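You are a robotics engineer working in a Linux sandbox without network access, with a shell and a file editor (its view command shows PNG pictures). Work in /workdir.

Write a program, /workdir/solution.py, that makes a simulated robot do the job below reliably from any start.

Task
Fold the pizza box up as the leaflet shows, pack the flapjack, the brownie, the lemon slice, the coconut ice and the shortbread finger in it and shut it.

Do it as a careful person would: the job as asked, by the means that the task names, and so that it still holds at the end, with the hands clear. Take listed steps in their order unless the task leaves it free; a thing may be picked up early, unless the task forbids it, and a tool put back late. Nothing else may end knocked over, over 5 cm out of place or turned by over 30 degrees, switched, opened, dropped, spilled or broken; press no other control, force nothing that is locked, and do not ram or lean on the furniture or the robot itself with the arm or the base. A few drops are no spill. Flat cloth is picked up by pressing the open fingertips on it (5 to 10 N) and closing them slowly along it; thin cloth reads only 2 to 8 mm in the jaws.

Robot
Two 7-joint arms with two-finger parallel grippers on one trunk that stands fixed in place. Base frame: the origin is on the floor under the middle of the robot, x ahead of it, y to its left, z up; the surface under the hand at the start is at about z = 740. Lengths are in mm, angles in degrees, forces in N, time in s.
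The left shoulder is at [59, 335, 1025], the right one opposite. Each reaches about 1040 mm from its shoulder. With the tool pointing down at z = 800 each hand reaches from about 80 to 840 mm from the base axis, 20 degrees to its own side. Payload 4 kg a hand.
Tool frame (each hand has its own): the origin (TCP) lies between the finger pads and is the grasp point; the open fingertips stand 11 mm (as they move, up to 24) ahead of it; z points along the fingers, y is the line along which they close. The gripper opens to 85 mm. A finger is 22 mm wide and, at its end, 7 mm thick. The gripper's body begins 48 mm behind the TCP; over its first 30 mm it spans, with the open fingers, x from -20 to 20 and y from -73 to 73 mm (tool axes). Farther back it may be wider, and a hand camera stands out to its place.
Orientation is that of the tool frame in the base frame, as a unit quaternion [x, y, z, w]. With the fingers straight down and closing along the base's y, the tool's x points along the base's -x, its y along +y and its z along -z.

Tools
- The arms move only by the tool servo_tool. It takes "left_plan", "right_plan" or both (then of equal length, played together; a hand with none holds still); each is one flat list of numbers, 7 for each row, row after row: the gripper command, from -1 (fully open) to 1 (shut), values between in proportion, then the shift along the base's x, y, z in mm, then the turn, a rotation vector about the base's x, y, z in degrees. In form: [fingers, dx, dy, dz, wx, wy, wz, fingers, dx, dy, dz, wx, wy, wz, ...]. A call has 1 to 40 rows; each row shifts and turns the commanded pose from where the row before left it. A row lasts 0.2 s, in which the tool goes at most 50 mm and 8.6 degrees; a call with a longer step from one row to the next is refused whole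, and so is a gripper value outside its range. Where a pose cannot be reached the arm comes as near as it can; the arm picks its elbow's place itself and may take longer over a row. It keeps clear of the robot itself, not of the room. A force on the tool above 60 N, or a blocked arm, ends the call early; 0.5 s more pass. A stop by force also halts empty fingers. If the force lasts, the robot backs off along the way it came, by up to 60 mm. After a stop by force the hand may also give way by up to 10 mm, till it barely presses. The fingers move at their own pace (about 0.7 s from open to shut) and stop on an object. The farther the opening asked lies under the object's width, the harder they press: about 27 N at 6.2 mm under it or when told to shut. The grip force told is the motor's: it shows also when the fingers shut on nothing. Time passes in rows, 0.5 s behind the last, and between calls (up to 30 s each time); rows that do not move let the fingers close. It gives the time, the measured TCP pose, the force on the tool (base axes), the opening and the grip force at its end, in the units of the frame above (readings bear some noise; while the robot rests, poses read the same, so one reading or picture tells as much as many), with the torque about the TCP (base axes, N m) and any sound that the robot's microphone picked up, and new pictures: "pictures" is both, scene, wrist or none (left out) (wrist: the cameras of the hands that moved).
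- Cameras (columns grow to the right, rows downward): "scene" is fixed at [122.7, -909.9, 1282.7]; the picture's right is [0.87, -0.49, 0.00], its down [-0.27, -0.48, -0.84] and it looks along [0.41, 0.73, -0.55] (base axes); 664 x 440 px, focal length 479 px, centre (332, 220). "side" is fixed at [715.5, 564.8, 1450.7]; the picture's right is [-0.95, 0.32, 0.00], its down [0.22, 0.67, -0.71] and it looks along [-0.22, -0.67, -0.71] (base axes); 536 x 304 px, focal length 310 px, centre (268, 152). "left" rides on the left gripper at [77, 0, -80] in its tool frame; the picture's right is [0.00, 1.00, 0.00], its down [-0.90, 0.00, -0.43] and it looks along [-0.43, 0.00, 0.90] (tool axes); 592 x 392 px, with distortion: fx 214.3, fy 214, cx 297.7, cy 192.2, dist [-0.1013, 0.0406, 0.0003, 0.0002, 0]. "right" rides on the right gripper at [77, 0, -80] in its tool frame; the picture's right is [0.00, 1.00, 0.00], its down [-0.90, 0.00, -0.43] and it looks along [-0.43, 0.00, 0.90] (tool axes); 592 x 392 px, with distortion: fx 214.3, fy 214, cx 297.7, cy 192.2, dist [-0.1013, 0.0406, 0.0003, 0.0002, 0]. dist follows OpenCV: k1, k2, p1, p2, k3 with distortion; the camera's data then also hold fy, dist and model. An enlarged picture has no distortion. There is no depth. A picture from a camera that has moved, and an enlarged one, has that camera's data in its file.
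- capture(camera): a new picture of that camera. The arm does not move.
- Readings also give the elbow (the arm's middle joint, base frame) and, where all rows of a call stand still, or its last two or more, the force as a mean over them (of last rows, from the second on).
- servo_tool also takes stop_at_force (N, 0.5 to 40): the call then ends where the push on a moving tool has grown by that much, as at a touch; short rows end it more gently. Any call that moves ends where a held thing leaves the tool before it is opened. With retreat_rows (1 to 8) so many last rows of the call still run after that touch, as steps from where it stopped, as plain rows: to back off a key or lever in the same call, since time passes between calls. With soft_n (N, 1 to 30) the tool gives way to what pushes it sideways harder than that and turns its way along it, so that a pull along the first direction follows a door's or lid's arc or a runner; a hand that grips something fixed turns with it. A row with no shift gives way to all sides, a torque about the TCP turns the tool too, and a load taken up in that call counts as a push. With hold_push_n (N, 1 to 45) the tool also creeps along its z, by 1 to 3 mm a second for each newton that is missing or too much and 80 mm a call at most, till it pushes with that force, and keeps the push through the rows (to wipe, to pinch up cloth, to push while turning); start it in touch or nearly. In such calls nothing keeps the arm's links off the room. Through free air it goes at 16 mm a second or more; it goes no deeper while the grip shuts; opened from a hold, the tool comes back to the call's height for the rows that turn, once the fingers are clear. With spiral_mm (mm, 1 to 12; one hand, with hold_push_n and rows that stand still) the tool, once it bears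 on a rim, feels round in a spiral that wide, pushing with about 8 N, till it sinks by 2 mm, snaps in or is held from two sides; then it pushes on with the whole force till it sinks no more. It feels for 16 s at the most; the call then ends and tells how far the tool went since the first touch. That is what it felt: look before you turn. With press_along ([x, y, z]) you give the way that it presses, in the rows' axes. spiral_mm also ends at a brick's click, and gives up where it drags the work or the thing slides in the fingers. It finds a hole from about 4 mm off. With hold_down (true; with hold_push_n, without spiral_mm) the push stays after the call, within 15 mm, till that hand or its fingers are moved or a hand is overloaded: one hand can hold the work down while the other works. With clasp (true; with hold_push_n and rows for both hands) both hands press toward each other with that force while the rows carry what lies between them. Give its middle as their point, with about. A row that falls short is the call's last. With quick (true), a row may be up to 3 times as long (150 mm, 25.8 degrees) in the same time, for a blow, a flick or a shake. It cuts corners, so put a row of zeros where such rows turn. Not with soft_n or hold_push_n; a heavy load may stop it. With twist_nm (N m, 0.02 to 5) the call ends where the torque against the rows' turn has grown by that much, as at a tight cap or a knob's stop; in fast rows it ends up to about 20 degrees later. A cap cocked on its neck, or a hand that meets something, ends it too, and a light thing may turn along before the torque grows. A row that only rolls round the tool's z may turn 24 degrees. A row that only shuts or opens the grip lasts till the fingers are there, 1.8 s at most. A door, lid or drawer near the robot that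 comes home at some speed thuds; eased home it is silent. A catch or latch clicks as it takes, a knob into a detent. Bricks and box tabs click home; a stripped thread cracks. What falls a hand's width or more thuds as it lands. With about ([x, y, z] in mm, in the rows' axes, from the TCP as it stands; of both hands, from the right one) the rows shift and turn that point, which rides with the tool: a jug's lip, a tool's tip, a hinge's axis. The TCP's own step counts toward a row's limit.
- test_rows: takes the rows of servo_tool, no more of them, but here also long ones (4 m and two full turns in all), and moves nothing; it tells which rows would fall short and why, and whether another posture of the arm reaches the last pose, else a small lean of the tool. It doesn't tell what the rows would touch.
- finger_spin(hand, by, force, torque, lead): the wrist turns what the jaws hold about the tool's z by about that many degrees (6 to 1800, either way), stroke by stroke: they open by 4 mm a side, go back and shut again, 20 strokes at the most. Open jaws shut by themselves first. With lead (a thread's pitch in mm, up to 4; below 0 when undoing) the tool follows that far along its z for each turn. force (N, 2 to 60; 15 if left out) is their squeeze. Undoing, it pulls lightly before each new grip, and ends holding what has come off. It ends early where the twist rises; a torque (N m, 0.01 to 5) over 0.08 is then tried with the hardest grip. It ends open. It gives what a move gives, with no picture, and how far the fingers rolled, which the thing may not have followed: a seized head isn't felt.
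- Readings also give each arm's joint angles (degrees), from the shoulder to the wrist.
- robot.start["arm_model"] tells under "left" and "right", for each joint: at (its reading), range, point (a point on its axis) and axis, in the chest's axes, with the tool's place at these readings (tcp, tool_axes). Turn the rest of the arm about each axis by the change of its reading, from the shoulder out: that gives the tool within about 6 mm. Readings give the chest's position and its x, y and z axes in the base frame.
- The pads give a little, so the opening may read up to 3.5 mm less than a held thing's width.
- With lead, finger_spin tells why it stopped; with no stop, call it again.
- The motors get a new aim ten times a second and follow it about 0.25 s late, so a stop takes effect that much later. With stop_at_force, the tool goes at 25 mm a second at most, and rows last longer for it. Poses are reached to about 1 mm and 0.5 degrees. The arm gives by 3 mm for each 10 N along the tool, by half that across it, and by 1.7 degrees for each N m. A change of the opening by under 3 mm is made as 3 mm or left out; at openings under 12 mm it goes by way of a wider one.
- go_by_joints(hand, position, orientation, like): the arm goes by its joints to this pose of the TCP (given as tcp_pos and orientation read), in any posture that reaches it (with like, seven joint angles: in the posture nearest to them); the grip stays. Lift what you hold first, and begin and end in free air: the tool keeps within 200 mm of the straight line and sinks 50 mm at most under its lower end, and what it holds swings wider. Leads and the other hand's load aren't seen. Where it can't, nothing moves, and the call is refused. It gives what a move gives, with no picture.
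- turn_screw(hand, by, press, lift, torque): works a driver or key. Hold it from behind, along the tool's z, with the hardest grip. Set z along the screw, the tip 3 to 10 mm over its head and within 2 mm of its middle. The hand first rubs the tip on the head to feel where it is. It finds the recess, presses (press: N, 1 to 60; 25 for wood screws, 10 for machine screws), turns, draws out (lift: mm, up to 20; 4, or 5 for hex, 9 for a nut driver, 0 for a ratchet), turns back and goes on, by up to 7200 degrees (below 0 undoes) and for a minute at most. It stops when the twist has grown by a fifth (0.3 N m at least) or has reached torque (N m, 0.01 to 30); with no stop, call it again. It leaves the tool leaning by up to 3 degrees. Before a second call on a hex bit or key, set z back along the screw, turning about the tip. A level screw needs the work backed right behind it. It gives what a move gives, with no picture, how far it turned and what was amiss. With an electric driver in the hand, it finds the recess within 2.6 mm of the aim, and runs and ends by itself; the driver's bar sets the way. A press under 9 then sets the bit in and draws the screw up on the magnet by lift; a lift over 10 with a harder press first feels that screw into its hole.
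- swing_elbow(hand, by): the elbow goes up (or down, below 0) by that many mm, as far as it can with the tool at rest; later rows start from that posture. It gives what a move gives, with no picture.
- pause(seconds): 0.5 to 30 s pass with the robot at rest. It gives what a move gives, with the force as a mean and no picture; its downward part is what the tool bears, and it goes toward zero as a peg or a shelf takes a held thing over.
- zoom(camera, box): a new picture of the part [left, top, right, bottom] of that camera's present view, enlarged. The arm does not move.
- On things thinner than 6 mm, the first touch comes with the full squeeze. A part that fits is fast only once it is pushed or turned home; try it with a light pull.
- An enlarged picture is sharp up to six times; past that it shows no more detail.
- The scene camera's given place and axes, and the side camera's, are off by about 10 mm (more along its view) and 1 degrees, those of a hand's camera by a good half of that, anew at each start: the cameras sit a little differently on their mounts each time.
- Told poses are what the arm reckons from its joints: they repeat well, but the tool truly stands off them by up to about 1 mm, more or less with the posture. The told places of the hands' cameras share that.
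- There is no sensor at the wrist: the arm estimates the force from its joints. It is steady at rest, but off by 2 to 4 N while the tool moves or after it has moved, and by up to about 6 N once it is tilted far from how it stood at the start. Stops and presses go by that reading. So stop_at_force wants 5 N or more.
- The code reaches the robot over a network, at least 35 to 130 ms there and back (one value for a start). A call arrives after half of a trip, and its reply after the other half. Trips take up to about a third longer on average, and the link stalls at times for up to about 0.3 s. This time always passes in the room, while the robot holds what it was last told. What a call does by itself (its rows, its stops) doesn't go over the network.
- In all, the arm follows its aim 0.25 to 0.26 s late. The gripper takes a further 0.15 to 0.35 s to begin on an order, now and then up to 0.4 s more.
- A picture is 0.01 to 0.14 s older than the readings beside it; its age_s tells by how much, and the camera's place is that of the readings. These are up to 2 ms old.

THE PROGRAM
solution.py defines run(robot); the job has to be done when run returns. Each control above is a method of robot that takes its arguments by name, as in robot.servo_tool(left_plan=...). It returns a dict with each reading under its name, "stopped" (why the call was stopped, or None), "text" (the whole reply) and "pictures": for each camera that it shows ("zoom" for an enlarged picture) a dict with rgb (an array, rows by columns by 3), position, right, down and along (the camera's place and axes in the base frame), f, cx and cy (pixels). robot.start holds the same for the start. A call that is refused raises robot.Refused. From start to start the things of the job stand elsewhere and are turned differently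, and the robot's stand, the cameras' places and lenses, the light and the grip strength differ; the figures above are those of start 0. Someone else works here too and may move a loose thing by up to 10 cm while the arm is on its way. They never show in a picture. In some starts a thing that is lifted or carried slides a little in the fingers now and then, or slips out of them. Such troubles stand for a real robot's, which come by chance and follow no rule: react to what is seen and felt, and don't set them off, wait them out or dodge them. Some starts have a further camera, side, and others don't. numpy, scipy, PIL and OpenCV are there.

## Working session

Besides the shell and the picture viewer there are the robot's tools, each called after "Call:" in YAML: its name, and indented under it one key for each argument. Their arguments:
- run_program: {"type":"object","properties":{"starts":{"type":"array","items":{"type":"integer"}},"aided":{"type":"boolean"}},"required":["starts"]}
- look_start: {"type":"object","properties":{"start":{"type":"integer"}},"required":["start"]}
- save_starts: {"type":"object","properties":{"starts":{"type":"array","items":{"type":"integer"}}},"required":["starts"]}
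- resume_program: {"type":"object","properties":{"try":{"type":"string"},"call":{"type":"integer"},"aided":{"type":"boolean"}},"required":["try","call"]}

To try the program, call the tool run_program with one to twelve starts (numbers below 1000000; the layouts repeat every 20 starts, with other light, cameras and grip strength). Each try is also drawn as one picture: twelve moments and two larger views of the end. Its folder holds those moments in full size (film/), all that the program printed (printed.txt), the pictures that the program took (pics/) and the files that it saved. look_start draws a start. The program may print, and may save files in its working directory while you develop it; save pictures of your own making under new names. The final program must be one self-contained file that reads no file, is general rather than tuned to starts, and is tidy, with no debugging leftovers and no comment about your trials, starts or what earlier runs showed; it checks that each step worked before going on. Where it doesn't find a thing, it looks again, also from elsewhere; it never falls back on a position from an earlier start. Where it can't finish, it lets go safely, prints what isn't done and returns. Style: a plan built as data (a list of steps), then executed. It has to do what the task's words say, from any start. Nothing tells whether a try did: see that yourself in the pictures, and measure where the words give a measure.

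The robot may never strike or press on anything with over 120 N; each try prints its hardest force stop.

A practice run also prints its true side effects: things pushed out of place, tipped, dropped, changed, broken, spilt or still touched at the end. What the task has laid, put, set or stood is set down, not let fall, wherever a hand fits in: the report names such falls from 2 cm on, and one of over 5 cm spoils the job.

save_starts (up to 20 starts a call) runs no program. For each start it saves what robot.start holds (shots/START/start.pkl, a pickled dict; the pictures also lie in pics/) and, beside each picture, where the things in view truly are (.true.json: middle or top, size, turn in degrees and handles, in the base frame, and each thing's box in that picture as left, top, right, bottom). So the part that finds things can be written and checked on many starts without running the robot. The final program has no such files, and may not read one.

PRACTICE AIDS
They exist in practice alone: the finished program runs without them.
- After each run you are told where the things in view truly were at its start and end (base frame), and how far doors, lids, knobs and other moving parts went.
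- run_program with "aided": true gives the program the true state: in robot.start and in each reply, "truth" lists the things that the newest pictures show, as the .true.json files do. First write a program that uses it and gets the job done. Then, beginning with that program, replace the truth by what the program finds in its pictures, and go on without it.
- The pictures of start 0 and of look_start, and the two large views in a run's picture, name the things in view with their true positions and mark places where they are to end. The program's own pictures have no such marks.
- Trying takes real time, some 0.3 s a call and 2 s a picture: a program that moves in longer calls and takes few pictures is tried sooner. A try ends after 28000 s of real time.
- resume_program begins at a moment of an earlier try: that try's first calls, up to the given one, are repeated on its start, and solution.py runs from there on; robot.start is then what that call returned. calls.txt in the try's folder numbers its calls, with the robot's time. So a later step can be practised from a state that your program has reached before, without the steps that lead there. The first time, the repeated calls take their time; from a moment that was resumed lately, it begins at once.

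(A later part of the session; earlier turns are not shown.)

```bash
cd /workdir; cat src/a_base.py src/b_box.py
```

```text
"""Fold a pizza box, pack five cakes in it and shut it.

The job is the list PLAN at the end of this file. Each step has an action and a check; a step whose
check fails is repeated. Everything is located with the two hand cameras, by fitting a hinged model
of the card to its outline against the table top.

Box frame: the origin is on the table under the middle of the base, +y points to the lid, +x to the
box's right side. The box is folded with its right side towards the robot, where flaps can hang over
the table's edge and a finger can get under them. Lengths are in mm, angles in degrees.
"""
import itertools
import re
from dataclasses import dataclass, field, replace
from typing import Callable

import cv2
import numpy as np
from scipy.optimize import linear_sum_assignment
from scipy.spatial.transform import Rotation

TABLE = 740.0
SHOULDERS = {"left": (59.0, 335.0, 1025.0), "right": (59.0, -335.0, 1025.0)}
WRIST_BACK = 309.0  # from the TCP back to the wrist's centre
REACH = (270.0, 715.0)  # of the wrist's centre from its shoulder
ELBOW_SWING = np.array([0.4, -0.15, 1, 0, -0.7, -0.1, 0.4])  # how the joints turn when only the elbow moves
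ELBOW_RANGE = (-50, 45)  # of the third joint
PLATFORM = (235.0, -500.0)  # short of this x and y, the robot's platform keeps a finger from going deep
NEAREST_TIP = 187.0  # the least x of a fingertip there


class Failed(Exception):
    """Something could not be done or found."""


# ---------------------------------------------------------------------------------------------
# Geometry
# ---------------------------------------------------------------------------------------------

def vec(*values):
    return np.array(values, float)


UP = vec(0, 0, 1)


def unit(v):
    v = np.asarray(v, float)
    return v / np.linalg.norm(v)


def cos(degrees):
    return np.cos(np.radians(degrees))


def sin(degrees):
    return np.sin(np.radians(degrees))


def bearing(v):
    return float(np.degrees(np.arctan2(v[1], v[0])))


def wrap(degrees, period=360):
    return (degrees + period / 2) % period - period / 2


def turn(rotation_vector):
    return Rotation.from_rotvec(rotation_vector, degrees=True).as_matrix()


def spin(degrees):
    return turn(UP * degrees)


def turn_between(first, second):
    return Rotation.from_matrix(second @ first.T).as_rotvec(degrees=True)


def steps(start, end, size=8):
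    """Evenly spaced values from start to end, at most `size` apart."""
    return list(np.linspace(start, end, int(np.ceil(abs(end - start) / size)) + 1))


def tilt_towards(axis):
    """The rotation vector that brings a downward tool axis onto `axis`."""
    normal = np.cross(-UP, axis)
    size = np.linalg.norm(normal)
    return normal / size * np.degrees(np.arctan2(size, -axis[2])) if size > 1e-9 else normal


def tool_axes(tilt, azimuth):
    """A downward tool with its camera towards `azimuth`, tilted by a rotation vector."""
    return turn(tilt) @ spin(azimuth) @ np.diag([1.0, -1.0, -1.0])


def leaning(lean_x, lean_y, azimuth):
    """A downward tool whose wrist leans by these tangents."""
    return tool_axes(tilt_towards(unit([-lean_x, -lean_y, -1])), azimuth)


def tip_length(width):
    """How far the fingertips stand ahead of the TCP at this opening."""
    return float(np.interp(width, [0, 20, 40, 60, 70, 85], [24, 23.8, 22.3, 19, 16.5, 11]))


# ---------------------------------------------------------------------------------------------
# Arms
# ---------------------------------------------------------------------------------------------

@dataclass
class Pose:
    """A waypoint of the TCP. What is None stays as it is; it takes at least `rows` rows."""
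    place: np.ndarray = None
    axes: np.ndarray = None
    width: float = None
    rows: int = 1

    def tip(self):
        return self.place + tip_length(self.width) * self.axes[:, 2]

    def shifted(self, by):
        return replace(self, place=self.place + by)

    def slow(self, rows):
        return replace(self, rows=rows)


class Hand:
    """One arm: its commanded pose, its newest readings and its ways of moving."""

    def __init__(self, robot, name):
        self.robot, self.name = robot, name
        self.reply = robot.start
        self.width = self.read("width")
        self.holding = False
        self.sync()

    def read(self, reading):
        return np.array(self.reply[f"{self.name}_{reading}"], float)

    def sync(self):
        """Take the measured pose as the commanded one."""
        self.place = self.read("tcp_pos")
        self.axes = Rotation.from_quat(self.read("orientation")).as_matrix()

    def move(self, *path, **options):
        return move_hands({self: path}, **options)

    def grip(self, width, rows=3):
        self.move(Pose(width=width), Pose(rows=rows))

    def press(self, force, rows=4):
        """Push down with this force, and go on pushing until the hand is next moved."""
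        for _ in range(3):
            self.holding = True
            reply = self.move(Pose(rows=rows), hold_push_n=force, hold_down=True, press_along=[0, 0, -1])
            if self.read("ft_force")[2] > force / 2:
                return reply
        raise Failed(f"the {self.name} hand finds nothing to press on")

    def let_go(self, way=(0, 0, 40), width=None):
        """End a push. The commanded pose lay inside the work, so it is read anew in free air."""
        if self.holding:
            self.move(Pose(self.place + way, width=width, rows=3), slack=45)
            self.sync()
            self.holding = False

    def go_by_joints(self, place, axes, like):
        """Go to a pose in the posture nearest to the joint angles `like`. Tells whether there was a way."""
        orientation = Rotation.from_matrix(axes).as_quat().tolist()
        try:
            self.reply = self.robot.go_by_joints(hand=self.name, position=place.tolist(), orientation=orientation,
                                                 like=like.tolist())
        except self.robot.Refused:
            return False
        self.sync()
        return True

    def set_elbow(self, third_joint):
        """Swing the elbow round until the third joint is near this angle. Below 0 it points outwards."""
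        joints = self.read("joint angles")
        if joints[5] < 0:  # the wrist has flipped over
            joints[4:] = wrap(joints[4] + 180), -joints[5], wrap(joints[6] + 180)
        self.go_by_joints(self.place, self.axes, joints + ELBOW_SWING * (third_joint - joints[2]))

    def mend_posture(self):
        """Undo a flip of the wrist or a drift of the elbow, with which the arm would run into its stops."""
        joints = self.read("joint angles")
        if joints[5] < 0 or not ELBOW_RANGE[0] < joints[2] < ELBOW_RANGE[1]:
            self.set_elbow(-30)

    def within_reach(self, pose):
        """The pose, leaned about the fingertips until the wrist is where the arm can have it."""
        axes, tip, length = pose.axes, pose.tip(), tip_length(pose.width)
        for _ in range(35):
            wrist = tip - (length + WRIST_BACK) * axes[:, 2]
            arm = wrist - SHOULDERS[self.name]
            beyond = np.linalg.norm(arm) - np.clip(np.linalg.norm(arm), *REACH)
            if not beyond:
                break
            axes = turn(unit(np.cross(-beyond * arm, axes[:, 2]))) @ axes
        return replace(pose, place=tip - length * axes[:, 2], axes=axes)

    def roll(self, place, axes):
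        """The camera's azimuth, unwrapped so that the last joint's stop is never crossed."""
        tilt = tilt_towards(axes[:, 2])
        azimuth = bearing(turn(-tilt) @ axes[:, 0])
        shoulder = bearing(SHOULDERS[self.name] - (place - WRIST_BACK * axes[:, 2])) % 360
        first = shoulder - 14 if self.name == "left" else shoulder - 338
        return first + (azimuth - first) % 360

    def travel(self, pose, height=130):
        """Rise to `height` over the table, cross over while turning, and come down on `pose`."""
        self.let_go()
        if (np.linalg.norm(pose.place - self.place) < 3 and np.linalg.norm(turn_between(self.axes, pose.axes)) < 1
                and pose.width == self.width):
            return
        start, end = self.place.copy(), pose.place.copy()
        start[2], end[2] = max(start[2], TABLE + height), max(end[2], TABLE + height)
        tilts = tilt_towards(self.axes[:, 2]), tilt_towards(pose.axes[:, 2])
        rolls = self.roll(start, self.axes), self.roll(end, pose.axes)
        swing = np.hypot(rolls[1] - rolls[0], np.linalg.norm(tilts[1] - tilts[0]))
        count = int(np.ceil(max(swing / 7.5, np.linalg.norm(end - start) / 44, 1)))
        path = [Pose(start)]
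        for t in np.arange(1, count + 1) / count:
            axes = tool_axes(tilts[0] + (tilts[1] - tilts[0]) * t, rolls[0] + (rolls[1] - rolls[0]) * t)
            path.append(Pose(start + (end - start) * t, axes, pose.width))
        if end[2] > pose.place[2] and pose.width < self.width:
            self.move(*path)  # the arm plans a whole call for the opening that it starts with
            path = []
        self.move(*path, pose)
        if np.linalg.norm(self.read("tcp_pos") - self.place) > 3:
            self.sync()
            self.move(pose)


def plan_rows(paths, step):
    """Rows for each hand, all in time with each other, and the waypoint that each row heads for."""
    rows, heading = {hand: [] for hand in paths}, []
    ends = {hand: Pose(hand.place, hand.axes, hand.width) for hand in paths}
    for index, poses in enumerate(zip(*paths.values())):
        legs, count = {}, 1
        for hand, pose in zip(paths, poses):
            old = ends[hand]
            new = ends[hand] = Pose(old.place if pose.place is None else pose.place,
                                    old.axes if pose.axes is None else pose.axes,
                                    old.width if pose.width is None else pose.width)
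            shift, rotation = legs[hand] = new.place - old.place, turn_between(old.axes, new.axes)
            needed = max(np.linalg.norm(shift) / step, np.linalg.norm(rotation) / 8)
            count = max(count, pose.rows, int(np.ceil(needed)))
        for hand, (shift, rotation) in legs.items():
            fingers = np.clip(1 - 2 * ends[hand].width / 85, -1, 1)
            rows[hand] += [[fingers, *(shift / count), *(rotation / count)]] * count
        heading += [index] * count
    return rows, heading, ends


def move_hands(paths, step=45, slack=25, **options):
    """Take hands along paths of equally many waypoints. Returns the last reply."""
    robot = next(iter(paths)).robot
    for _ in range(8):
        rows, heading, ends = plan_rows(paths, step)
        for first in range(0, len(heading), 40):
            plans = {f"{hand.name}_plan": np.ravel(rows[hand][first:first + 40]).tolist() for hand in paths}
            reply = robot.servo_tool(**plans, **options)
            if reply["stopped"]:
                break
        for hand, end in ends.items():
            hand.reply, hand.place, hand.axes, hand.width = reply, end.place, end.axes, end.width
            if reply["stopped"] or "hold_push_n" in options or re.search(f"{hand.name} hand.*short by", reply["text"]):
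                hand.sync()
        if not reply["stopped"]:
            break
        if "held thing" not in reply["stopped"]:
            raise Failed(reply["stopped"])
        if options:
            return reply
        # Open fingers that come off the card count as a lost load; the way is simply taken up again.
        row = re.search(r"row (\d+)", reply["stopped"])
        reached = heading[min(first + int(row.group(1)) - 1, len(heading) - 1)] if row else heading[-1]
        paths = {hand: [*path[reached:], ends[hand]] for hand, path in paths.items()}
    for hand, end in ends.items():
        if np.linalg.norm(hand.read("tcp_pos") - end.place) > slack:
            hand.sync()
            raise Failed(f"the {hand.name} hand fell short of its goal")
    return reply


# ---------------------------------------------------------------------------------------------
# The box
# ---------------------------------------------------------------------------------------------

CARD = 3.0  # thickness
HINGE = CARD / 2  # height of a crease that lies on the table
SIDE_X, EAR_Y, WALL_Y, LID_Y, WING_X, FLAP_Y = 91.5, 93.5, 96.5, 146.0, 86.5, 328.0
WALL, WING, FLAP = 49.0, 41.5, 41.0  # how far these reach from their creases


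@dataclass(frozen=True)
class Panel:
    """A rigid part of the blank: its outline when flat, and the crease that joins it to its parent."""
    parent: str
    crease: tuple  # a point on the crease
    outward: tuple  # across the crease, into this panel
    outline: tuple


def symmetric(*half):
    return half + tuple((-x, y) for x, y in reversed(half))


def make_panels():
    front = symmetric((94, -96.5), (94, -145))
    panels = {
        "base": Panel("", (0, 0), (0, -1), symmetric((91.5, 96.5), (91.5, -96.5))),
        "front wall": Panel("base", (0, -WALL_Y), (0, -1), front),
        "wall top": Panel("front wall", (0, -145), (0, -1), symmetric((90, -145), (90, -151.5))),
        "inner wall": Panel("wall top", (0, -151.5), (0, -1), symmetric((90, -151.5), (86.5, -199.5))),
        "back wall": Panel("base", (0, WALL_Y), (0, 1), symmetric((93, WALL_Y), (93, LID_Y))),
        "lid": Panel("back wall", (0, LID_Y), (0, 1), symmetric((88.5, LID_Y), (88.5, FLAP_Y))),
        "lid flap": Panel("lid", (0, FLAP_Y), (0, 1), symmetric((83, FLAP_Y), (72, FLAP_Y + FLAP))),
    }
    right_hand_parts = {
        "side": Panel("base", (SIDE_X, 0), (1, 0),
                      ((SIDE_X, -EAR_Y), (140.5, -EAR_Y), (140.5, EAR_Y), (SIDE_X, EAR_Y))),
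        "front ear": Panel("side", (0, -EAR_Y), (0, -1),
                           ((95, -EAR_Y), (138.5, -EAR_Y), (138.5, -135), (128, -153), (95, -153))),
        "back ear": Panel("side", (0, EAR_Y), (0, 1),
                          ((95, EAR_Y), (138.5, EAR_Y), (138.5, 133), (128, 150), (95, 150))),
        "lid wing": Panel("lid", (WING_X, 0), (1, 0),
                          ((WING_X, 151.5), (102, 156), (113, 168), (128, 196), (128, 307), (WING_X, 323))),
    }
    for (hand, sign), (name, panel) in itertools.product((("right", 1), ("left", -1)), right_hand_parts.items()):
        crease, outward, *outline = [(sign * x, y) for x, y in (panel.crease, panel.outward, *panel.outline)]
        parent = f"{hand} side" if panel.parent == "side" else panel.parent
        panels[f"{hand} {name}"] = Panel(parent, crease, outward, tuple(outline))
    return panels


PANELS = make_panels()


@dataclass
class Box:
    """Where the box is and how far its creases are bent, with a doubt (in degrees) for each.

    The angle of "base" is how far the tray is tipped up about its back crease. That of the back
    wall is taken from the table, all others from the parent panel."""
    x: float
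    y: float
    yaw: float
    angles: dict = field(default_factory=lambda: dict.fromkeys(PANELS, 0.0))
    doubts: dict = field(default_factory=lambda: dict.fromkeys(PANELS, 0.0))

    def expect(self, name, angle, doubt):
        self.angles[name], self.doubts[name] = float(angle), doubt

    def rock(self, down, up):
        """The tray and the lid rock on the crease between them: as one comes down, the other goes up."""
        self.expect(up, self.angles[down], 10)
        self.expect(down, 0, 0)

    def vector(self, *v):
        return spin(self.yaw) @ vec(*v)

    def point(self, *p):
        return vec(self.x, self.y, TABLE) + self.vector(*p)

    def local(self, point):
        return spin(-self.yaw) @ (point - self.point(0, 0, 0))

    def tip(self, point, tool, width=0, rows=1, contact=None):
        """The pose that has the fingertips' middle (or the tool point `contact`) at a point of the box frame."""
        axes = spin(self.yaw) @ tool
        contact = vec(0, 0, tip_length(width)) if contact is None else contact
        return Pose(self.point(*point) - axes @ contact, axes, width, rows)

    def frames(self):
        """For each panel the rotation and shift that take its flat outline to the base frame."""
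        table = spin(self.yaw), self.point(0, 0, HINGE)
        frames = {}
        for name, panel in PANELS.items():
            axes, origin = table if name in ("base", "back wall") else frames[panel.parent]
            crease = vec(0, WALL_Y, 0) if name == "base" else vec(*panel.crease, 0)
            bend = turn(np.cross(vec(*panel.outward, 0), UP) * self.angles[name])
            frames[name] = axes @ bend, origin + axes @ (crease - bend @ crease)
        return frames

    def outlines(self):
        """The corners of each panel in the base frame."""
        return {name: np.pad(PANELS[name].outline, ((0, 0), (0, 1))) @ axes.T + origin
                for name, (axes, origin) in self.frames().items()}

    def solids(self):
        """The corners of each panel as a slab of card."""
        return [np.vstack([np.pad(PANELS[name].outline, ((0, 0), (0, 1))) + face * UP for face in (-HINGE, HINGE)])
                @ axes.T + origin for name, (axes, origin) in self.frames().items()]

    def top(self):
        return max(corners[:, 2].max() for corners in self.outlines().values()) - TABLE

    def gaps(self, points):
        """The distance, seen from above, from the box to each of these points."""
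        hulls = [cv2.convexHull(corners[:, :2].astype(np.float32)) for corners in self.outlines().values()]
        return np.array([min(-cv2.pointPolygonTest(hull, (float(x), float(y)), True) for hull in hulls)
                         for x, y, *_ in points])

    def gap(self, points):
        return self.gaps(points).min()

    def level(self, point):
        """The height of what lies under a point: the table or the card."""
        return TABLE + CARD * (self.gap([point]) < 0)

    def room_inside(self, points):
        """How far within the tray's walls all of these points are, seen from above."""
        return min(SIDE_X - 2 * CARD - np.abs(self.local(point)[:2]).max() for point in points)

    def is_at(self, other, play):
        """Whether the box stands like the other one, within `play` sideways and three times that lengthways."""
        aside, ahead, _ = np.abs(other.local(self.point(0, 0, 0)))
        return bool(aside < play and ahead < 3 * play and abs(wrap(other.yaw - self.yaw)) < play / 3)

    def between(self, other, share):
        return replace(self, x=self.x + share * (other.x - self.x), y=self.y + share * (other.y - self.y),
                       yaw=self.yaw + share * wrap(other.yaw - self.yaw))

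    def swing(self, crease, outward, length, tool, angles, bite):
        """Poses of the shut fingers that push a flap to these angles from its outer face.

        While the flap is flatter than the fingers, its edge rides on them, `bite` behind their tip and
        pressed a little so as not to slip; from there on their tip pushes it, `bite` inside its edge."""
        crease, outward = vec(*crease), vec(*outward, 0)
        slope = np.degrees(np.arctan2(-tool[2, 2], -tool[:, 2] @ outward))

        def along(angle):
            return outward * cos(angle) + UP * sin(angle)

        poses = []
        for angle in angles:
            face = max(angle, slope)
            push = tool.T @ along(face + (96 if angle < slope + 6 else 90))
            corner = vec(9 * np.clip(12 * push[0], -1, 1), 5 * np.clip(12 * push[1], -1, 1), 22) + 2 * push
            point = crease + length * along(angle) - bite * along(face) + HINGE * along(face - 90)
            poses.append(self.tip(point - 3 * (1 - angle / face) * outward, tool, contact=corner))
        return poses


def tip_drop(axes, width):
    """How far the lowest corner of the fingertips lies under their middle."""
    return 9 * abs(axes[2, 0]) + (width / 2 + 5) * abs(axes[2, 1])


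def above_table(poses):
    """These poses, raised where a fingertip would touch the table."""
    return [pose.shifted(UP * max(TABLE + 2 + tip_drop(pose.axes, 0) - pose.tip()[2], 0)) for pose in poses]


@dataclass
class Edge:
    """The table's near edge: the line x = `x` + `slope` * y."""
    x: float
    slope: float

    def inset(self, point):
        return point[0] - self.x - self.slope * point[1]


# ---------------------------------------------------------------------------------------------
# The cakes
# ---------------------------------------------------------------------------------------------

SIZES = {"flapjack": (62, 34, 19), "brownie": (44, 44, 21), "lemon slice": (58, 34, 21),
         "coconut ice": (44, 36, 20), "shortbread finger": (66, 28, 17)}


@dataclass
class Cake:
    """A block that stands on a level at height z. Its size is along its yaw, across it, and up."""
    name: str
    size: tuple
    x: float
    y: float
    z: float
    yaw: float

    def foot(self):
        return vec(self.x, self.y, self.z)

    def corners(self):
        signs = vec((1, 1, 0), (-1, 1, 0), (-1, -1, 0), (1, -1, 0))
        return (signs * self.size / 2) @ spin(self.yaw).T + self.foot()

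    def covers(self, points, margin):
        """Whether, seen from above, each of these points is on the cake or within `margin` of its sides."""
        offsets = np.abs((points - self.foot()) @ spin(self.yaw))
        return np.all((offsets < vec(*self.size) / 2 + margin)[..., :2], axis=-1)
```

```bash
cd /workdir; cat src/e_job.py src/f_fold.py
```

```text
# ---------------------------------------------------------------------------------------------
# The work place
# ---------------------------------------------------------------------------------------------

@dataclass(frozen=True)
class Hold:
    """One hand pressing on a point of the box. `tool` is as for `leaning`, in the box frame."""
    hand: str
    point: tuple
    tool: tuple
    width: float
    force: float

    def way_up(self, axes):
        """The way to come and go: along the fingers where they lean over the tray, else straight."""
        return -axes[:, 2] / -axes[2, 2] if self.tool[1] < -0.8 else UP

    def pose(self, job, height):
        pose = job.box.tip(self.point, leaning(*self.tool), self.width)
        if self.width == 0:
            pose = job.hands[self.hand].within_reach(pose)
        return pose.shifted(tip_drop(pose.axes, self.width) * UP + height * self.way_up(pose.axes))


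@dataclass(frozen=True)
class Site:
    """A place for the box. At a `yaw` of 180 its right side lies along the table's edge.

    Its middle is `inset` in from the edge, but `least_x` from the robot, and `room` from the cakes.
    The nearer the edge, the farther (by `spread`) it lies out past the right shoulder."""
    inset: float
    y: float
    least_x: float = 0
    spread: float = 0
    room: float = 15
    play: float = 5
    yaw: float = 180


class Job:
    """The two hands and what is known of the things on the table."""

    def __init__(self, robot):
        self.robot = robot
        self.hands = {name: Hand(robot, name) for name in SHOULDERS}
        self.left, self.right = self.hands["left"], self.hands["right"]
        self.eyes = {hand: Eye(robot, hand) for hand in self.hands.values()}
        self.box = self.goal = self.edge = self.hold = self.wanted_hold = None
        self.cakes, self.packed = {}, set()

    def travel(self, hand, pose, over_lid=True):
        """Go to a pose over the top of the box, or only of its tray."""
        hand.travel(pose, max(self.box.top() + 60, 115) if over_lid else 100)

    def lookout(self, hand, shift=(0, 0, 0)):
        """The pose from which a hand sees its half of the box."""
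        if hand is self.left:
            point, lean = vec(17, -150, 250), -0.25
        else:
            point, lean = vec(17, 290 if self.wanted_hold is ON_LID else 170, 250), 0.25
        point[2] = max(point[2], self.box.top() + 50)
        return hand.within_reach(self.box.tip(point + shift, leaning(0, lean, 180), 85))

    def free_hands(self):
        return [hand for hand in self.hands.values() if not hand.holding]

    def views(self):
        return [self.eyes[hand].view() for hand in self.free_hands()]

    def glance(self):
        """Locate the box from where the free hands are. Tells whether it was seen."""
        return locate_box(self.box, self.views())

    def go_to(self, poses):
        """Take hands to their poses, first the one that makes room for the other."""
        for hand in sorted(poses, key=lambda hand: (hand.place[1] - poses[hand].place[1]) * SHOULDERS[hand.name][1]):
            self.travel(hand, poses[hand])

    def look(self):
        """Locate the box from the lookouts, or failing that from around them."""
        for shift in ((0, 0, 0), (-40, 0, 40), (50, 0, 60)):
            self.go_to({hand: self.lookout(hand, shift) for hand in self.free_hands()})
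            for hand in self.free_hands():
                hand.mend_posture()
            if self.glance():
                return
        raise Failed("the box is not to be seen")

    def has_moved(self):
        """Whether a quick look shows the box somewhere else. From close up, it may show too little to tell."""
        seen = replace(self.box)
        return locate_box(seen, self.views()) and not seen.is_at(self.box, 12)

    def approach(self, *holds):
        """Bring hands down to their holds, looking twice on the way whether the box is still there."""
        def poses(height):
            return {self.hands[hold.hand]: hold.pose(self, height) for hold in holds}

        for attempt in range(6):
            self.go_to(poses(85))
            if not self.glance() and attempt % 2 == 0:
                self.look()
            elif all(np.linalg.norm(hand.place - pose.place) < 10 for hand, pose in poses(85).items()):
                move_hands({hand: [pose.slow(3)] for hand, pose in poses(22).items()})
                if not self.has_moved():
                    move_hands({hand: [pose.slow(3)] for hand, pose in poses(2).items()})
                    return
                self.look()
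        raise Failed("the box does not stay in its place")

    def take_hold(self, hold):
        """Change to this hold on the box, or to none."""
        self.wanted_hold = hold
        if self.hold and hold is not self.hold:
            self.release()
            self.look()
        if hold and hold is not self.hold:
            self.approach(hold)
            self.hold = hold
            self.hands[hold.hand].press(hold.force)
            if hold is ON_LID:
                self.box.rock("back wall", "base")
                self.look()

    def release(self):
        hand = self.hands[self.hold.hand]
        hand.let_go(70 * self.hold.way_up(hand.axes))
        if self.hold is ON_LID:
            self.box.rock("base", "back wall")
        self.hold = None

    def past_edge(self, y):
        """The x in the box frame at which a finger, at this y, hangs just clear of the table's edge."""
        return self.edge.inset(self.box.point(0, y, 0)) + 25

    def box_at(self, site):
        """The box as it would stand at a site, or as near to the right of it as the cakes allow."""
        cakes = [cake.corners() for name, cake in self.cakes.items() if name not in self.packed]
        wanted = site.y + site.spread * (self.edge.x - 320)
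        for y in np.arange(wanted, wanted - 150, -10):
            x = max(self.edge.x + self.edge.slope * y + site.inset, site.least_x)
            goal = replace(self.box, x=x, y=y, yaw=site.yaw - bearing((1, self.edge.slope)))
            on_the_way = [self.box.between(goal, share) for share in np.linspace(0.1, 1, 10)]
            if all(goal.gap(cake) >= site.room and box.gap(cake) >= min(12, self.box.gap(cake) - 1)
                   for cake in cakes for box in on_the_way):
                return goal
        raise Failed("the cakes leave no room for the box")

    def withdraw(self):
        """Let go of everything and lift the hands clear. A hand that the other one hinders gets a second turn."""
        for hand in 2 * sorted(self.hands.values(), key=lambda hand: hand.holding):
            try:
                if self.hold and self.hold.hand == hand.name:
                    self.release()
                hand.let_go()
                hand.sync()
                if hand.place[2] < TABLE + 270:
                    hand.move(hand.within_reach(Pose(vec(*hand.place[:2], TABLE + 290), hand.axes, hand.width)))
            except (Failed, self.robot.Refused) as trouble:
                print(f"The {hand.name} hand could not withdraw: {trouble}.")


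# ---------------------------------------------------------------------------------------------
# Folding. A crease springs back to about half of its bend, and to a little more if it is held.
# ---------------------------------------------------------------------------------------------

WINGS_IN = 145  # the lid's angle to the table from which the sides hold its wings

BY_RIGHT = Hold("right", (-10, 45, CARD), (0, 0.3, 270), 60, 32)
BY_LEFT = Hold("left", (0, -45, CARD), (0, -0.25, 90), 56, 32)
ON_FAR_CORNER = Hold("right", (-111, 130, CARD), (-0.1, 0, 180), 76, 32)
ON_LID = Hold("left", (-5, 215, CARD), (0, -0.9, 90), 36, 30)
ON_FRONT_WALL = Hold("left", (0, -97, 52), (0, -0.6, 90), 0, 12)
ROUND_FRONT_WALL = Hold("left", (0, -93, 34), (0, 0, 180), 40, 0)


@dataclass(frozen=True)
class Push:
    """The hand that pushes a flap up, the point of the crease where it does so, and how it leans."""
    hand: str
    crease: tuple
    length: float
    tool: tuple

    def axes(self, job, outward):
        """The tool's axes in the box frame, such that the hand can get to the flap's edge."""
        rim = vec(*self.crease, 0) + self.length * vec(*outward, 0)
        return spin(-job.box.yaw) @ job.hands[self.hand].within_reach(job.box.tip(rim, leaning(*self.tool))).axes


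PUSHES = {
    "right side": Push("left", (SIDE_X, -55), WALL, (0.4, -0.3, 90)),
    "left side": Push("right", (-SIDE_X, 55), WALL, (-0.5, 0.2, 330)),
    "right lid wing": Push("right", (WING_X, 275), WING, (0.4, 0.5, 270)),
    "left lid wing": Push("right", (-WING_X, 270), WING, (-0.5, 0.2, 270)),
    "lid flap": Push("right", (70, FLAP_Y), FLAP, (0, 0.6, 180)),
}


def over_edge(path, outward):
    """This path, which starts under an overhanging flap, with the way down past the flap's edge."""
    x, y, _ = path[0].tip()
    clearance = 17
    if x < PLATFORM[0] and y > PLATFORM[1]:
        path = [pose.shifted(pose.axes[:, 2] * min((TABLE - 12 - pose.tip()[2]) / pose.axes[2, 2], 0)) for pose in path]
        clearance = min(path[0].tip()[0] - NEAREST_TIP, clearance)
    beside = path[0].shifted(outward * clearance)
    return [beside.shifted(-30 * beside.axes[:, 2]), beside.slow(2), *path]


def drag(job, site):
    """Drag the open blank to a site, with one finger pressing on its base and one on its lid."""
    box = job.box
    goal = job.goal = job.box_at(site)
    if box.is_at(goal, site.play):
        return True
    on_lid = next((y for y in (270, 230, 190) if job.edge.inset(box.point(0, y, 0)) > 30), 150)
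    job.approach(Hold("left", (0, -30, CARD), (0, -0.2, 180), 0, 10),
                 Hold("right", (0, on_lid, CARD), (0, 0.2, 180), 0, 10))
    pushing = dict(hold_push_n=10, hold_down=True, press_along=[0, 0, -1])
    move_hands({hand: [Pose(rows=4)] for hand in job.free_hands()}, **pushing)
    # The fingers slip a little, and the arms' give is taken out by a last run along the edge.
    end = box.between(goal, 1.08)
    stages = [box.between(replace(end, y=end.y - 30), share) for share in np.linspace(0.25, 1, 4)]
    stages.append(replace(end, y=end.y + 6))
    paths = {}
    for hand in job.free_hands():
        hand.holding, tip = True, hand.place + tip_length(0) * hand.axes[:, 2]
        paths[hand] = [Pose(hand.place + stage.point(*box.local(tip)) - tip) for stage in stages]
    move_hands(paths, step=25, **pushing)
    for hand in paths:
        hand.let_go(70 * UP)
    box.x, box.y, box.yaw = goal.x, goal.y, goal.yaw
    job.look()
    return box.is_at(goal, 1.3 * site.play)


def slide(job, site):
    """Slide the locked tray to a site by its front wall."""
    box, hand = job.box, job.left
    goal = job.goal = job.box_at(site)
    if box.is_at(goal, site.play):
        return True
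    job.approach(ROUND_FRONT_WALL)
    hand.grip(0, rows=5)
    grip = box.local(hand.place), spin(-box.yaw) @ hand.axes
    hand.move(Pose(goal.point(*grip[0]), spin(goal.yaw) @ grip[1]), step=25)
    hand.grip(ROUND_FRONT_WALL.width)
    hand.move(Pose(hand.place + 70 * UP))
    box.x, box.y, box.yaw = goal.x, goal.y, goal.yaw
    job.look()
    return box.is_at(goal, 1.3 * site.play)


def break_far_creases(job):
    """Tip the blank up by its raised side, against its held far flaps, so that these come to stand off the table."""
    box, hand, tool = job.box, job.left, leaning(0, -0.3, 90)

    def jaws(tipped, width=0, out=0, rows=1):
        return box.tip((2 * SIDE_X * cos(tipped) - SIDE_X + out, -10, 24 + 2 * SIDE_X * sin(tipped)), tool, width, rows)

    job.travel(hand, jaws(0, 66, WALL / 2 * cos(box.angles["right side"])))
    hand.move(jaws(0, rows=6), Pose(rows=3))
    hand.move(*map(jaws, steps(0, 62, 6)), Pose(rows=10), *map(jaws, steps(62, 26, 6)))
    hand.move(jaws(24, 66, 8, rows=5), Pose(rows=2))
    hand.move(Pose(hand.place + box.vector(10, -20, 60)))
    job.release()
    box.expect("right side", box.angles["right side"], 15)
    box.expect("left side", 22, 10)
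    box.expect("left lid wing", 20, 10)
    job.glance()  # such small bends show best from low down


def fold_flap(job, name, peak, seconds):
    """Get a finger behind a flap, push it over to `peak` and hold it there."""
    box, push = job.box, PUSHES[name]
    if name == "lid flap":
        push = replace(push, crease=(np.clip(job.past_edge(FLAP_Y + FLAP), 66, 78), FLAP_Y))
    hand, outward = job.hands[push.hand], PANELS[name].outward
    tool = push.axes(job, outward)

    def swing(angles, bite):
        return box.swing((*push.crease, HINGE), outward, push.length, tool, angles, bite)

    rest = box.angles[name]
    over_the_edge = not name.startswith("left")
    start = max(rest - 20, -6 if over_the_edge else 22)
    path = swing(steps(start, peak), 0.4 * push.length if rest < 35 else 0.27 * push.length)
    path = path if over_the_edge else above_table(path)
    away = box.vector(*outward, 0)
    first, *way = over_edge(path, away) if over_the_edge and rest < 35 else [path[0].shifted(18 * away), *path]
    job.travel(hand, first)
    hand.move(*way, path[-1].shifted(-6 * UP if name.endswith("side") and peak > 140 else 0).slow(2))
    job.robot.pause(seconds=seconds)
    rest = max(rest, (0.5 if seconds < 5 else 0.59) * peak)
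    back = swing(steps(peak, max(rest - 25, 50)), 0.27 * push.length)
    hand.move(*back, back[-1].shifted(15 * away + 60 * UP))
    box.expect(name, rest, 15)


def fold_ears(job, end, peak, seconds):
    """Sweep the two ears at one end of the sides inwards."""
    box = job.box
    hand, tool = (job.right, leaning(0, 0.3, 270)) if end == "back" else (job.left, leaning(0, -0.2, 120))
    for side in ("left", "right"):
        name, stand = f"{side} {end} ear", box.angles[f"{side} side"]
        across, straight = vec(*PANELS[f"{side} side"].outward, 0), vec(*PANELS[name].outward, 0)
        inward = UP * cos(stand) - across * sin(stand)
        crease = SIDE_X * across + EAR_Y * straight + 22 * (across * cos(stand) + UP * sin(stand))
        again = box.angles[name] > 45
        path = []
        for angle in steps(55, peak, 14) if again else [-60, *steps(-30, peak, 14)]:
            point = crease + 40 * (straight * cos(angle) + inward * sin(angle))
            point += 11 * (straight * sin(angle) - inward * cos(angle))
            path.append(hand.within_reach(box.tip((*point[:2], 20 if again else 15), tool)))
        job.travel(hand, path[0])
        hand.move(*path, path[-1].slow(5 * seconds))
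        hand.move(*path[:-7:-1], path[-6].shifted(70 * UP))
        box.expect(name, 0.58 * peak, 15)


def raise_front_wall(job):
    """Lift the front panels where they overhang the table, and push them over towards the base."""
    box, tool = job.box, leaning(0, -0.6, 180)
    lift = box.swing((job.past_edge(-190), -WALL_Y, HINGE), (0, -1), 101, tool, [-3, *steps(0, 56, 7)], 20)
    push = [box.tip(point, tool, rows=2) for point in (
        (72, -130, 66), (71, -112, 80), (70, -98, 86), (70, -80, 84), (70, -66, 72), (70, -61, 60))]
    job.travel(job.left, lift[0].shifted(box.vector(0, -20, 0)))
    job.left.move(*lift, *push, push[-1].slow(2))
    job.left.move(push[4], push[3], box.tip((70, -110, 88), tool, rows=2), box.tip((70, -160, 85), tool, rows=2))
    box.expect("front wall", 45, 15)
    box.expect("wall top", 35, 25)
    box.expect("inner wall", 20, 20)


def roll_inner_wall(job):
    """Roll the inner wall down with open jaws astride the wall, then press its tabs into their slots.

    The outer finger props the front wall. The inner one stays close to the wall's top, so that the
    top crease bends first, and carries no load downwards while the tabs brush over the base."""
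    box, hand = job.box, job.left

    def jaws(outer, inner, rows=3):
        outer, inner = vec(0, *outer), vec(0, *inner)
        _, ahead, up = inner - outer
        return box.tip((outer + inner) / 2, leaning(0, -up / ahead, 180), np.hypot(ahead, up), rows)

    if box.angles["front wall"] < 75:
        job.travel(hand, jaws((-190, 42), (-164, 73)))
        hand.move(jaws((-130, 42), (-104, 73)), jaws((-99, 40), (-73, 71)))
        for height, inner in ((22, (-73, 52)), (22, (-67, 44)), (21, (-68, 36)), (20, (-72, 30)), (18, (-76, 26)),
                              (12, (-70, 18)), (8, (-63, 10)), (9, (-73, 10)), (10, (-81, 11))):
            hand.move(jaws((-99, height), inner))
    else:
        job.travel(hand, jaws((-110, 12), (-70, 12)))
    pinch, rocked = (replace(jaws((-98, 12 - rise), (-88.5, 12 + rise), 6), width=0) for rise in (0, 1))
    replies = [hand.move(pinch, Pose(rows=10))]
    if hand.read("width") > 14:  # the tabs have caught on the base
        replies.append(hand.move(rocked, Pose(rows=4), pinch, Pose(rows=10)))
    replies += [hand.move(Pose(width=40, rows=4)), hand.move(Pose(hand.place + 70 * UP))]
    tool = leaning(0, -0.2, 180)
    hand.move(box.tip((0, -93, 80), tool, rows=4), box.tip((0, -93, 56), tool, rows=2))
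    replies.append(hand.press(18, rows=12))
    hand.let_go()
    locked = any("click" in reply["text"] for reply in replies)
    for name in ("front wall", "wall top", "inner wall",
                 "left side", "right side", "left front ear", "right front ear"):
        box.expect(name, 90, 3 if locked else 15)
    return locked


def raise_back_wall(job):
    """Stand the back wall and the lid up by the wing that overhangs the table."""
    box = job.box
    path = box.swing((105, WALL_Y, HINGE), (0, 1), 218, leaning(0, 0.6, 180), [-2, *steps(0, 98, 6)], 22)
    job.travel(job.right, path[0].shifted(box.vector(0, 25, 0)))
    job.right.move(*path, path[-1].slow(5))
    job.right.move(*path[:3:-1], path[4].shifted(box.vector(0, 50, 0)))
    box.expect("back wall", 25, 15)
    box.expect("lid", 3, 8)


def astride_wing(box, side, angle, lid_x, wing_x, depth, off=0):
    """Open jaws with one finger on the lid's back and one on a wing's, for the lid at `angle` to the table.

    The hand stays nearly upright, so the finger on the wing is farther up the lid than the other.
    From WINGS_IN on, that finger stands off and the hand only follows the lid."""
    def lid_axes(angle):
        return vec(0, cos(angle), sin(angle)), vec(0, sin(angle), -cos(angle))

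    across, (along, back) = vec(*PANELS[f"{side} lid wing"].outward, 0), lid_axes(min(angle, WINGS_IN))
    wrist = unit(0.2 * across + vec(0, 0.1 if side == "left" else -0.15, 1))
    corners = 0, 0
    for _ in range(4):
        jaws = (wing_x - lid_x) * across - (depth + HINGE) * back + corners[0] - corners[1]
        skew = -(jaws @ wrist) / (along @ wrist)
        jaws += skew * along
        camera = unit(np.cross(wrist, jaws))
        camera *= np.sign(camera @ (across + back))
        corners = [-11 * camera * np.clip(5 * camera @ face, -1, 1) for face in (back, across)]
    jaws += 28 * unit(jaws) * (angle > WINGS_IN)
    along, back = lid_axes(angle)
    on_lid = vec(0, WALL_Y, WALL + 2) + (142 - skew) * along + lid_x * across + (HINGE + off) * back
    tool = np.column_stack([camera, np.cross(-wrist, camera), -wrist])
    return box.tip(on_lid - corners[0] + jaws / 2, tool, np.linalg.norm(jaws), 2)


def shut_lid(job):
    """Swing the lid over, and squeeze its wings in while they enter. Their spring then holds it shut."""
    box, left, right, tool = job.box, job.left, job.right, leaning(0, 0.7, 180)
    lift = []
    for angle in steps(np.clip(box.angles["back wall"] + box.angles["lid"] - 18, 8, 104), 116, 6):
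        wall = np.clip(angle - box.angles["lid"], 0, 90)
        crease = (-60, WALL_Y + WALL * cos(wall), HINGE + WALL * sin(wall))
        lift += above_table(box.swing(crease, (0, 1), FLAP_Y - LID_Y, tool, [angle], 25 if angle < 93 else 35))
    behind = lift[0].shifted(box.vector(0, 45, 0))
    job.travel(right, replace(behind, place=vec(*behind.place[:2], TABLE + 280)))
    right.set_elbow(-55)  # out of the way of the left wrist
    job.travel(right, behind)
    box.expect("back wall", 45, 30)
    box.expect("lid", 35, 30)
    right.move(*lift, astride_wing(box, "left", 116, 68, 104, 12))
    left.let_go(box.vector(0, -20, 45))
    job.hold = None
    beside = astride_wing(box, "right", 116, 68, 104, 12, off=35)
    left.move(box.tip((120, -130, 150), leaning(0.2, -0.5, 60)), beside.shifted(box.vector(70, -30, 20)), beside,
              astride_wing(box, "right", 116, 68, 104, 12))
    angles = *steps(117, WINGS_IN, 6), 146, 146, 153, 160, 167, 174, 181.5, 181.5
    sweep = [(116, 66, 96, 18), (116, 63, 88, 21), *((angle, 60, 83, 22) for angle in angles)]
    move_hands({left: [astride_wing(box, "right", *stage) for stage in sweep],
                right: [astride_wing(box, "left", *stage) for stage in sweep]})
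    move_hands({hand: [Pose(hand.place + 80 * UP)] for hand in (left, right)})
    job.robot.pause(seconds=3)
    box.expect("back wall", 90, 10)
    box.expect("lid", 90, 20)
    for name in ("left lid wing", "right lid wing", "lid flap"):
        box.expect(name, 90, 5)
```

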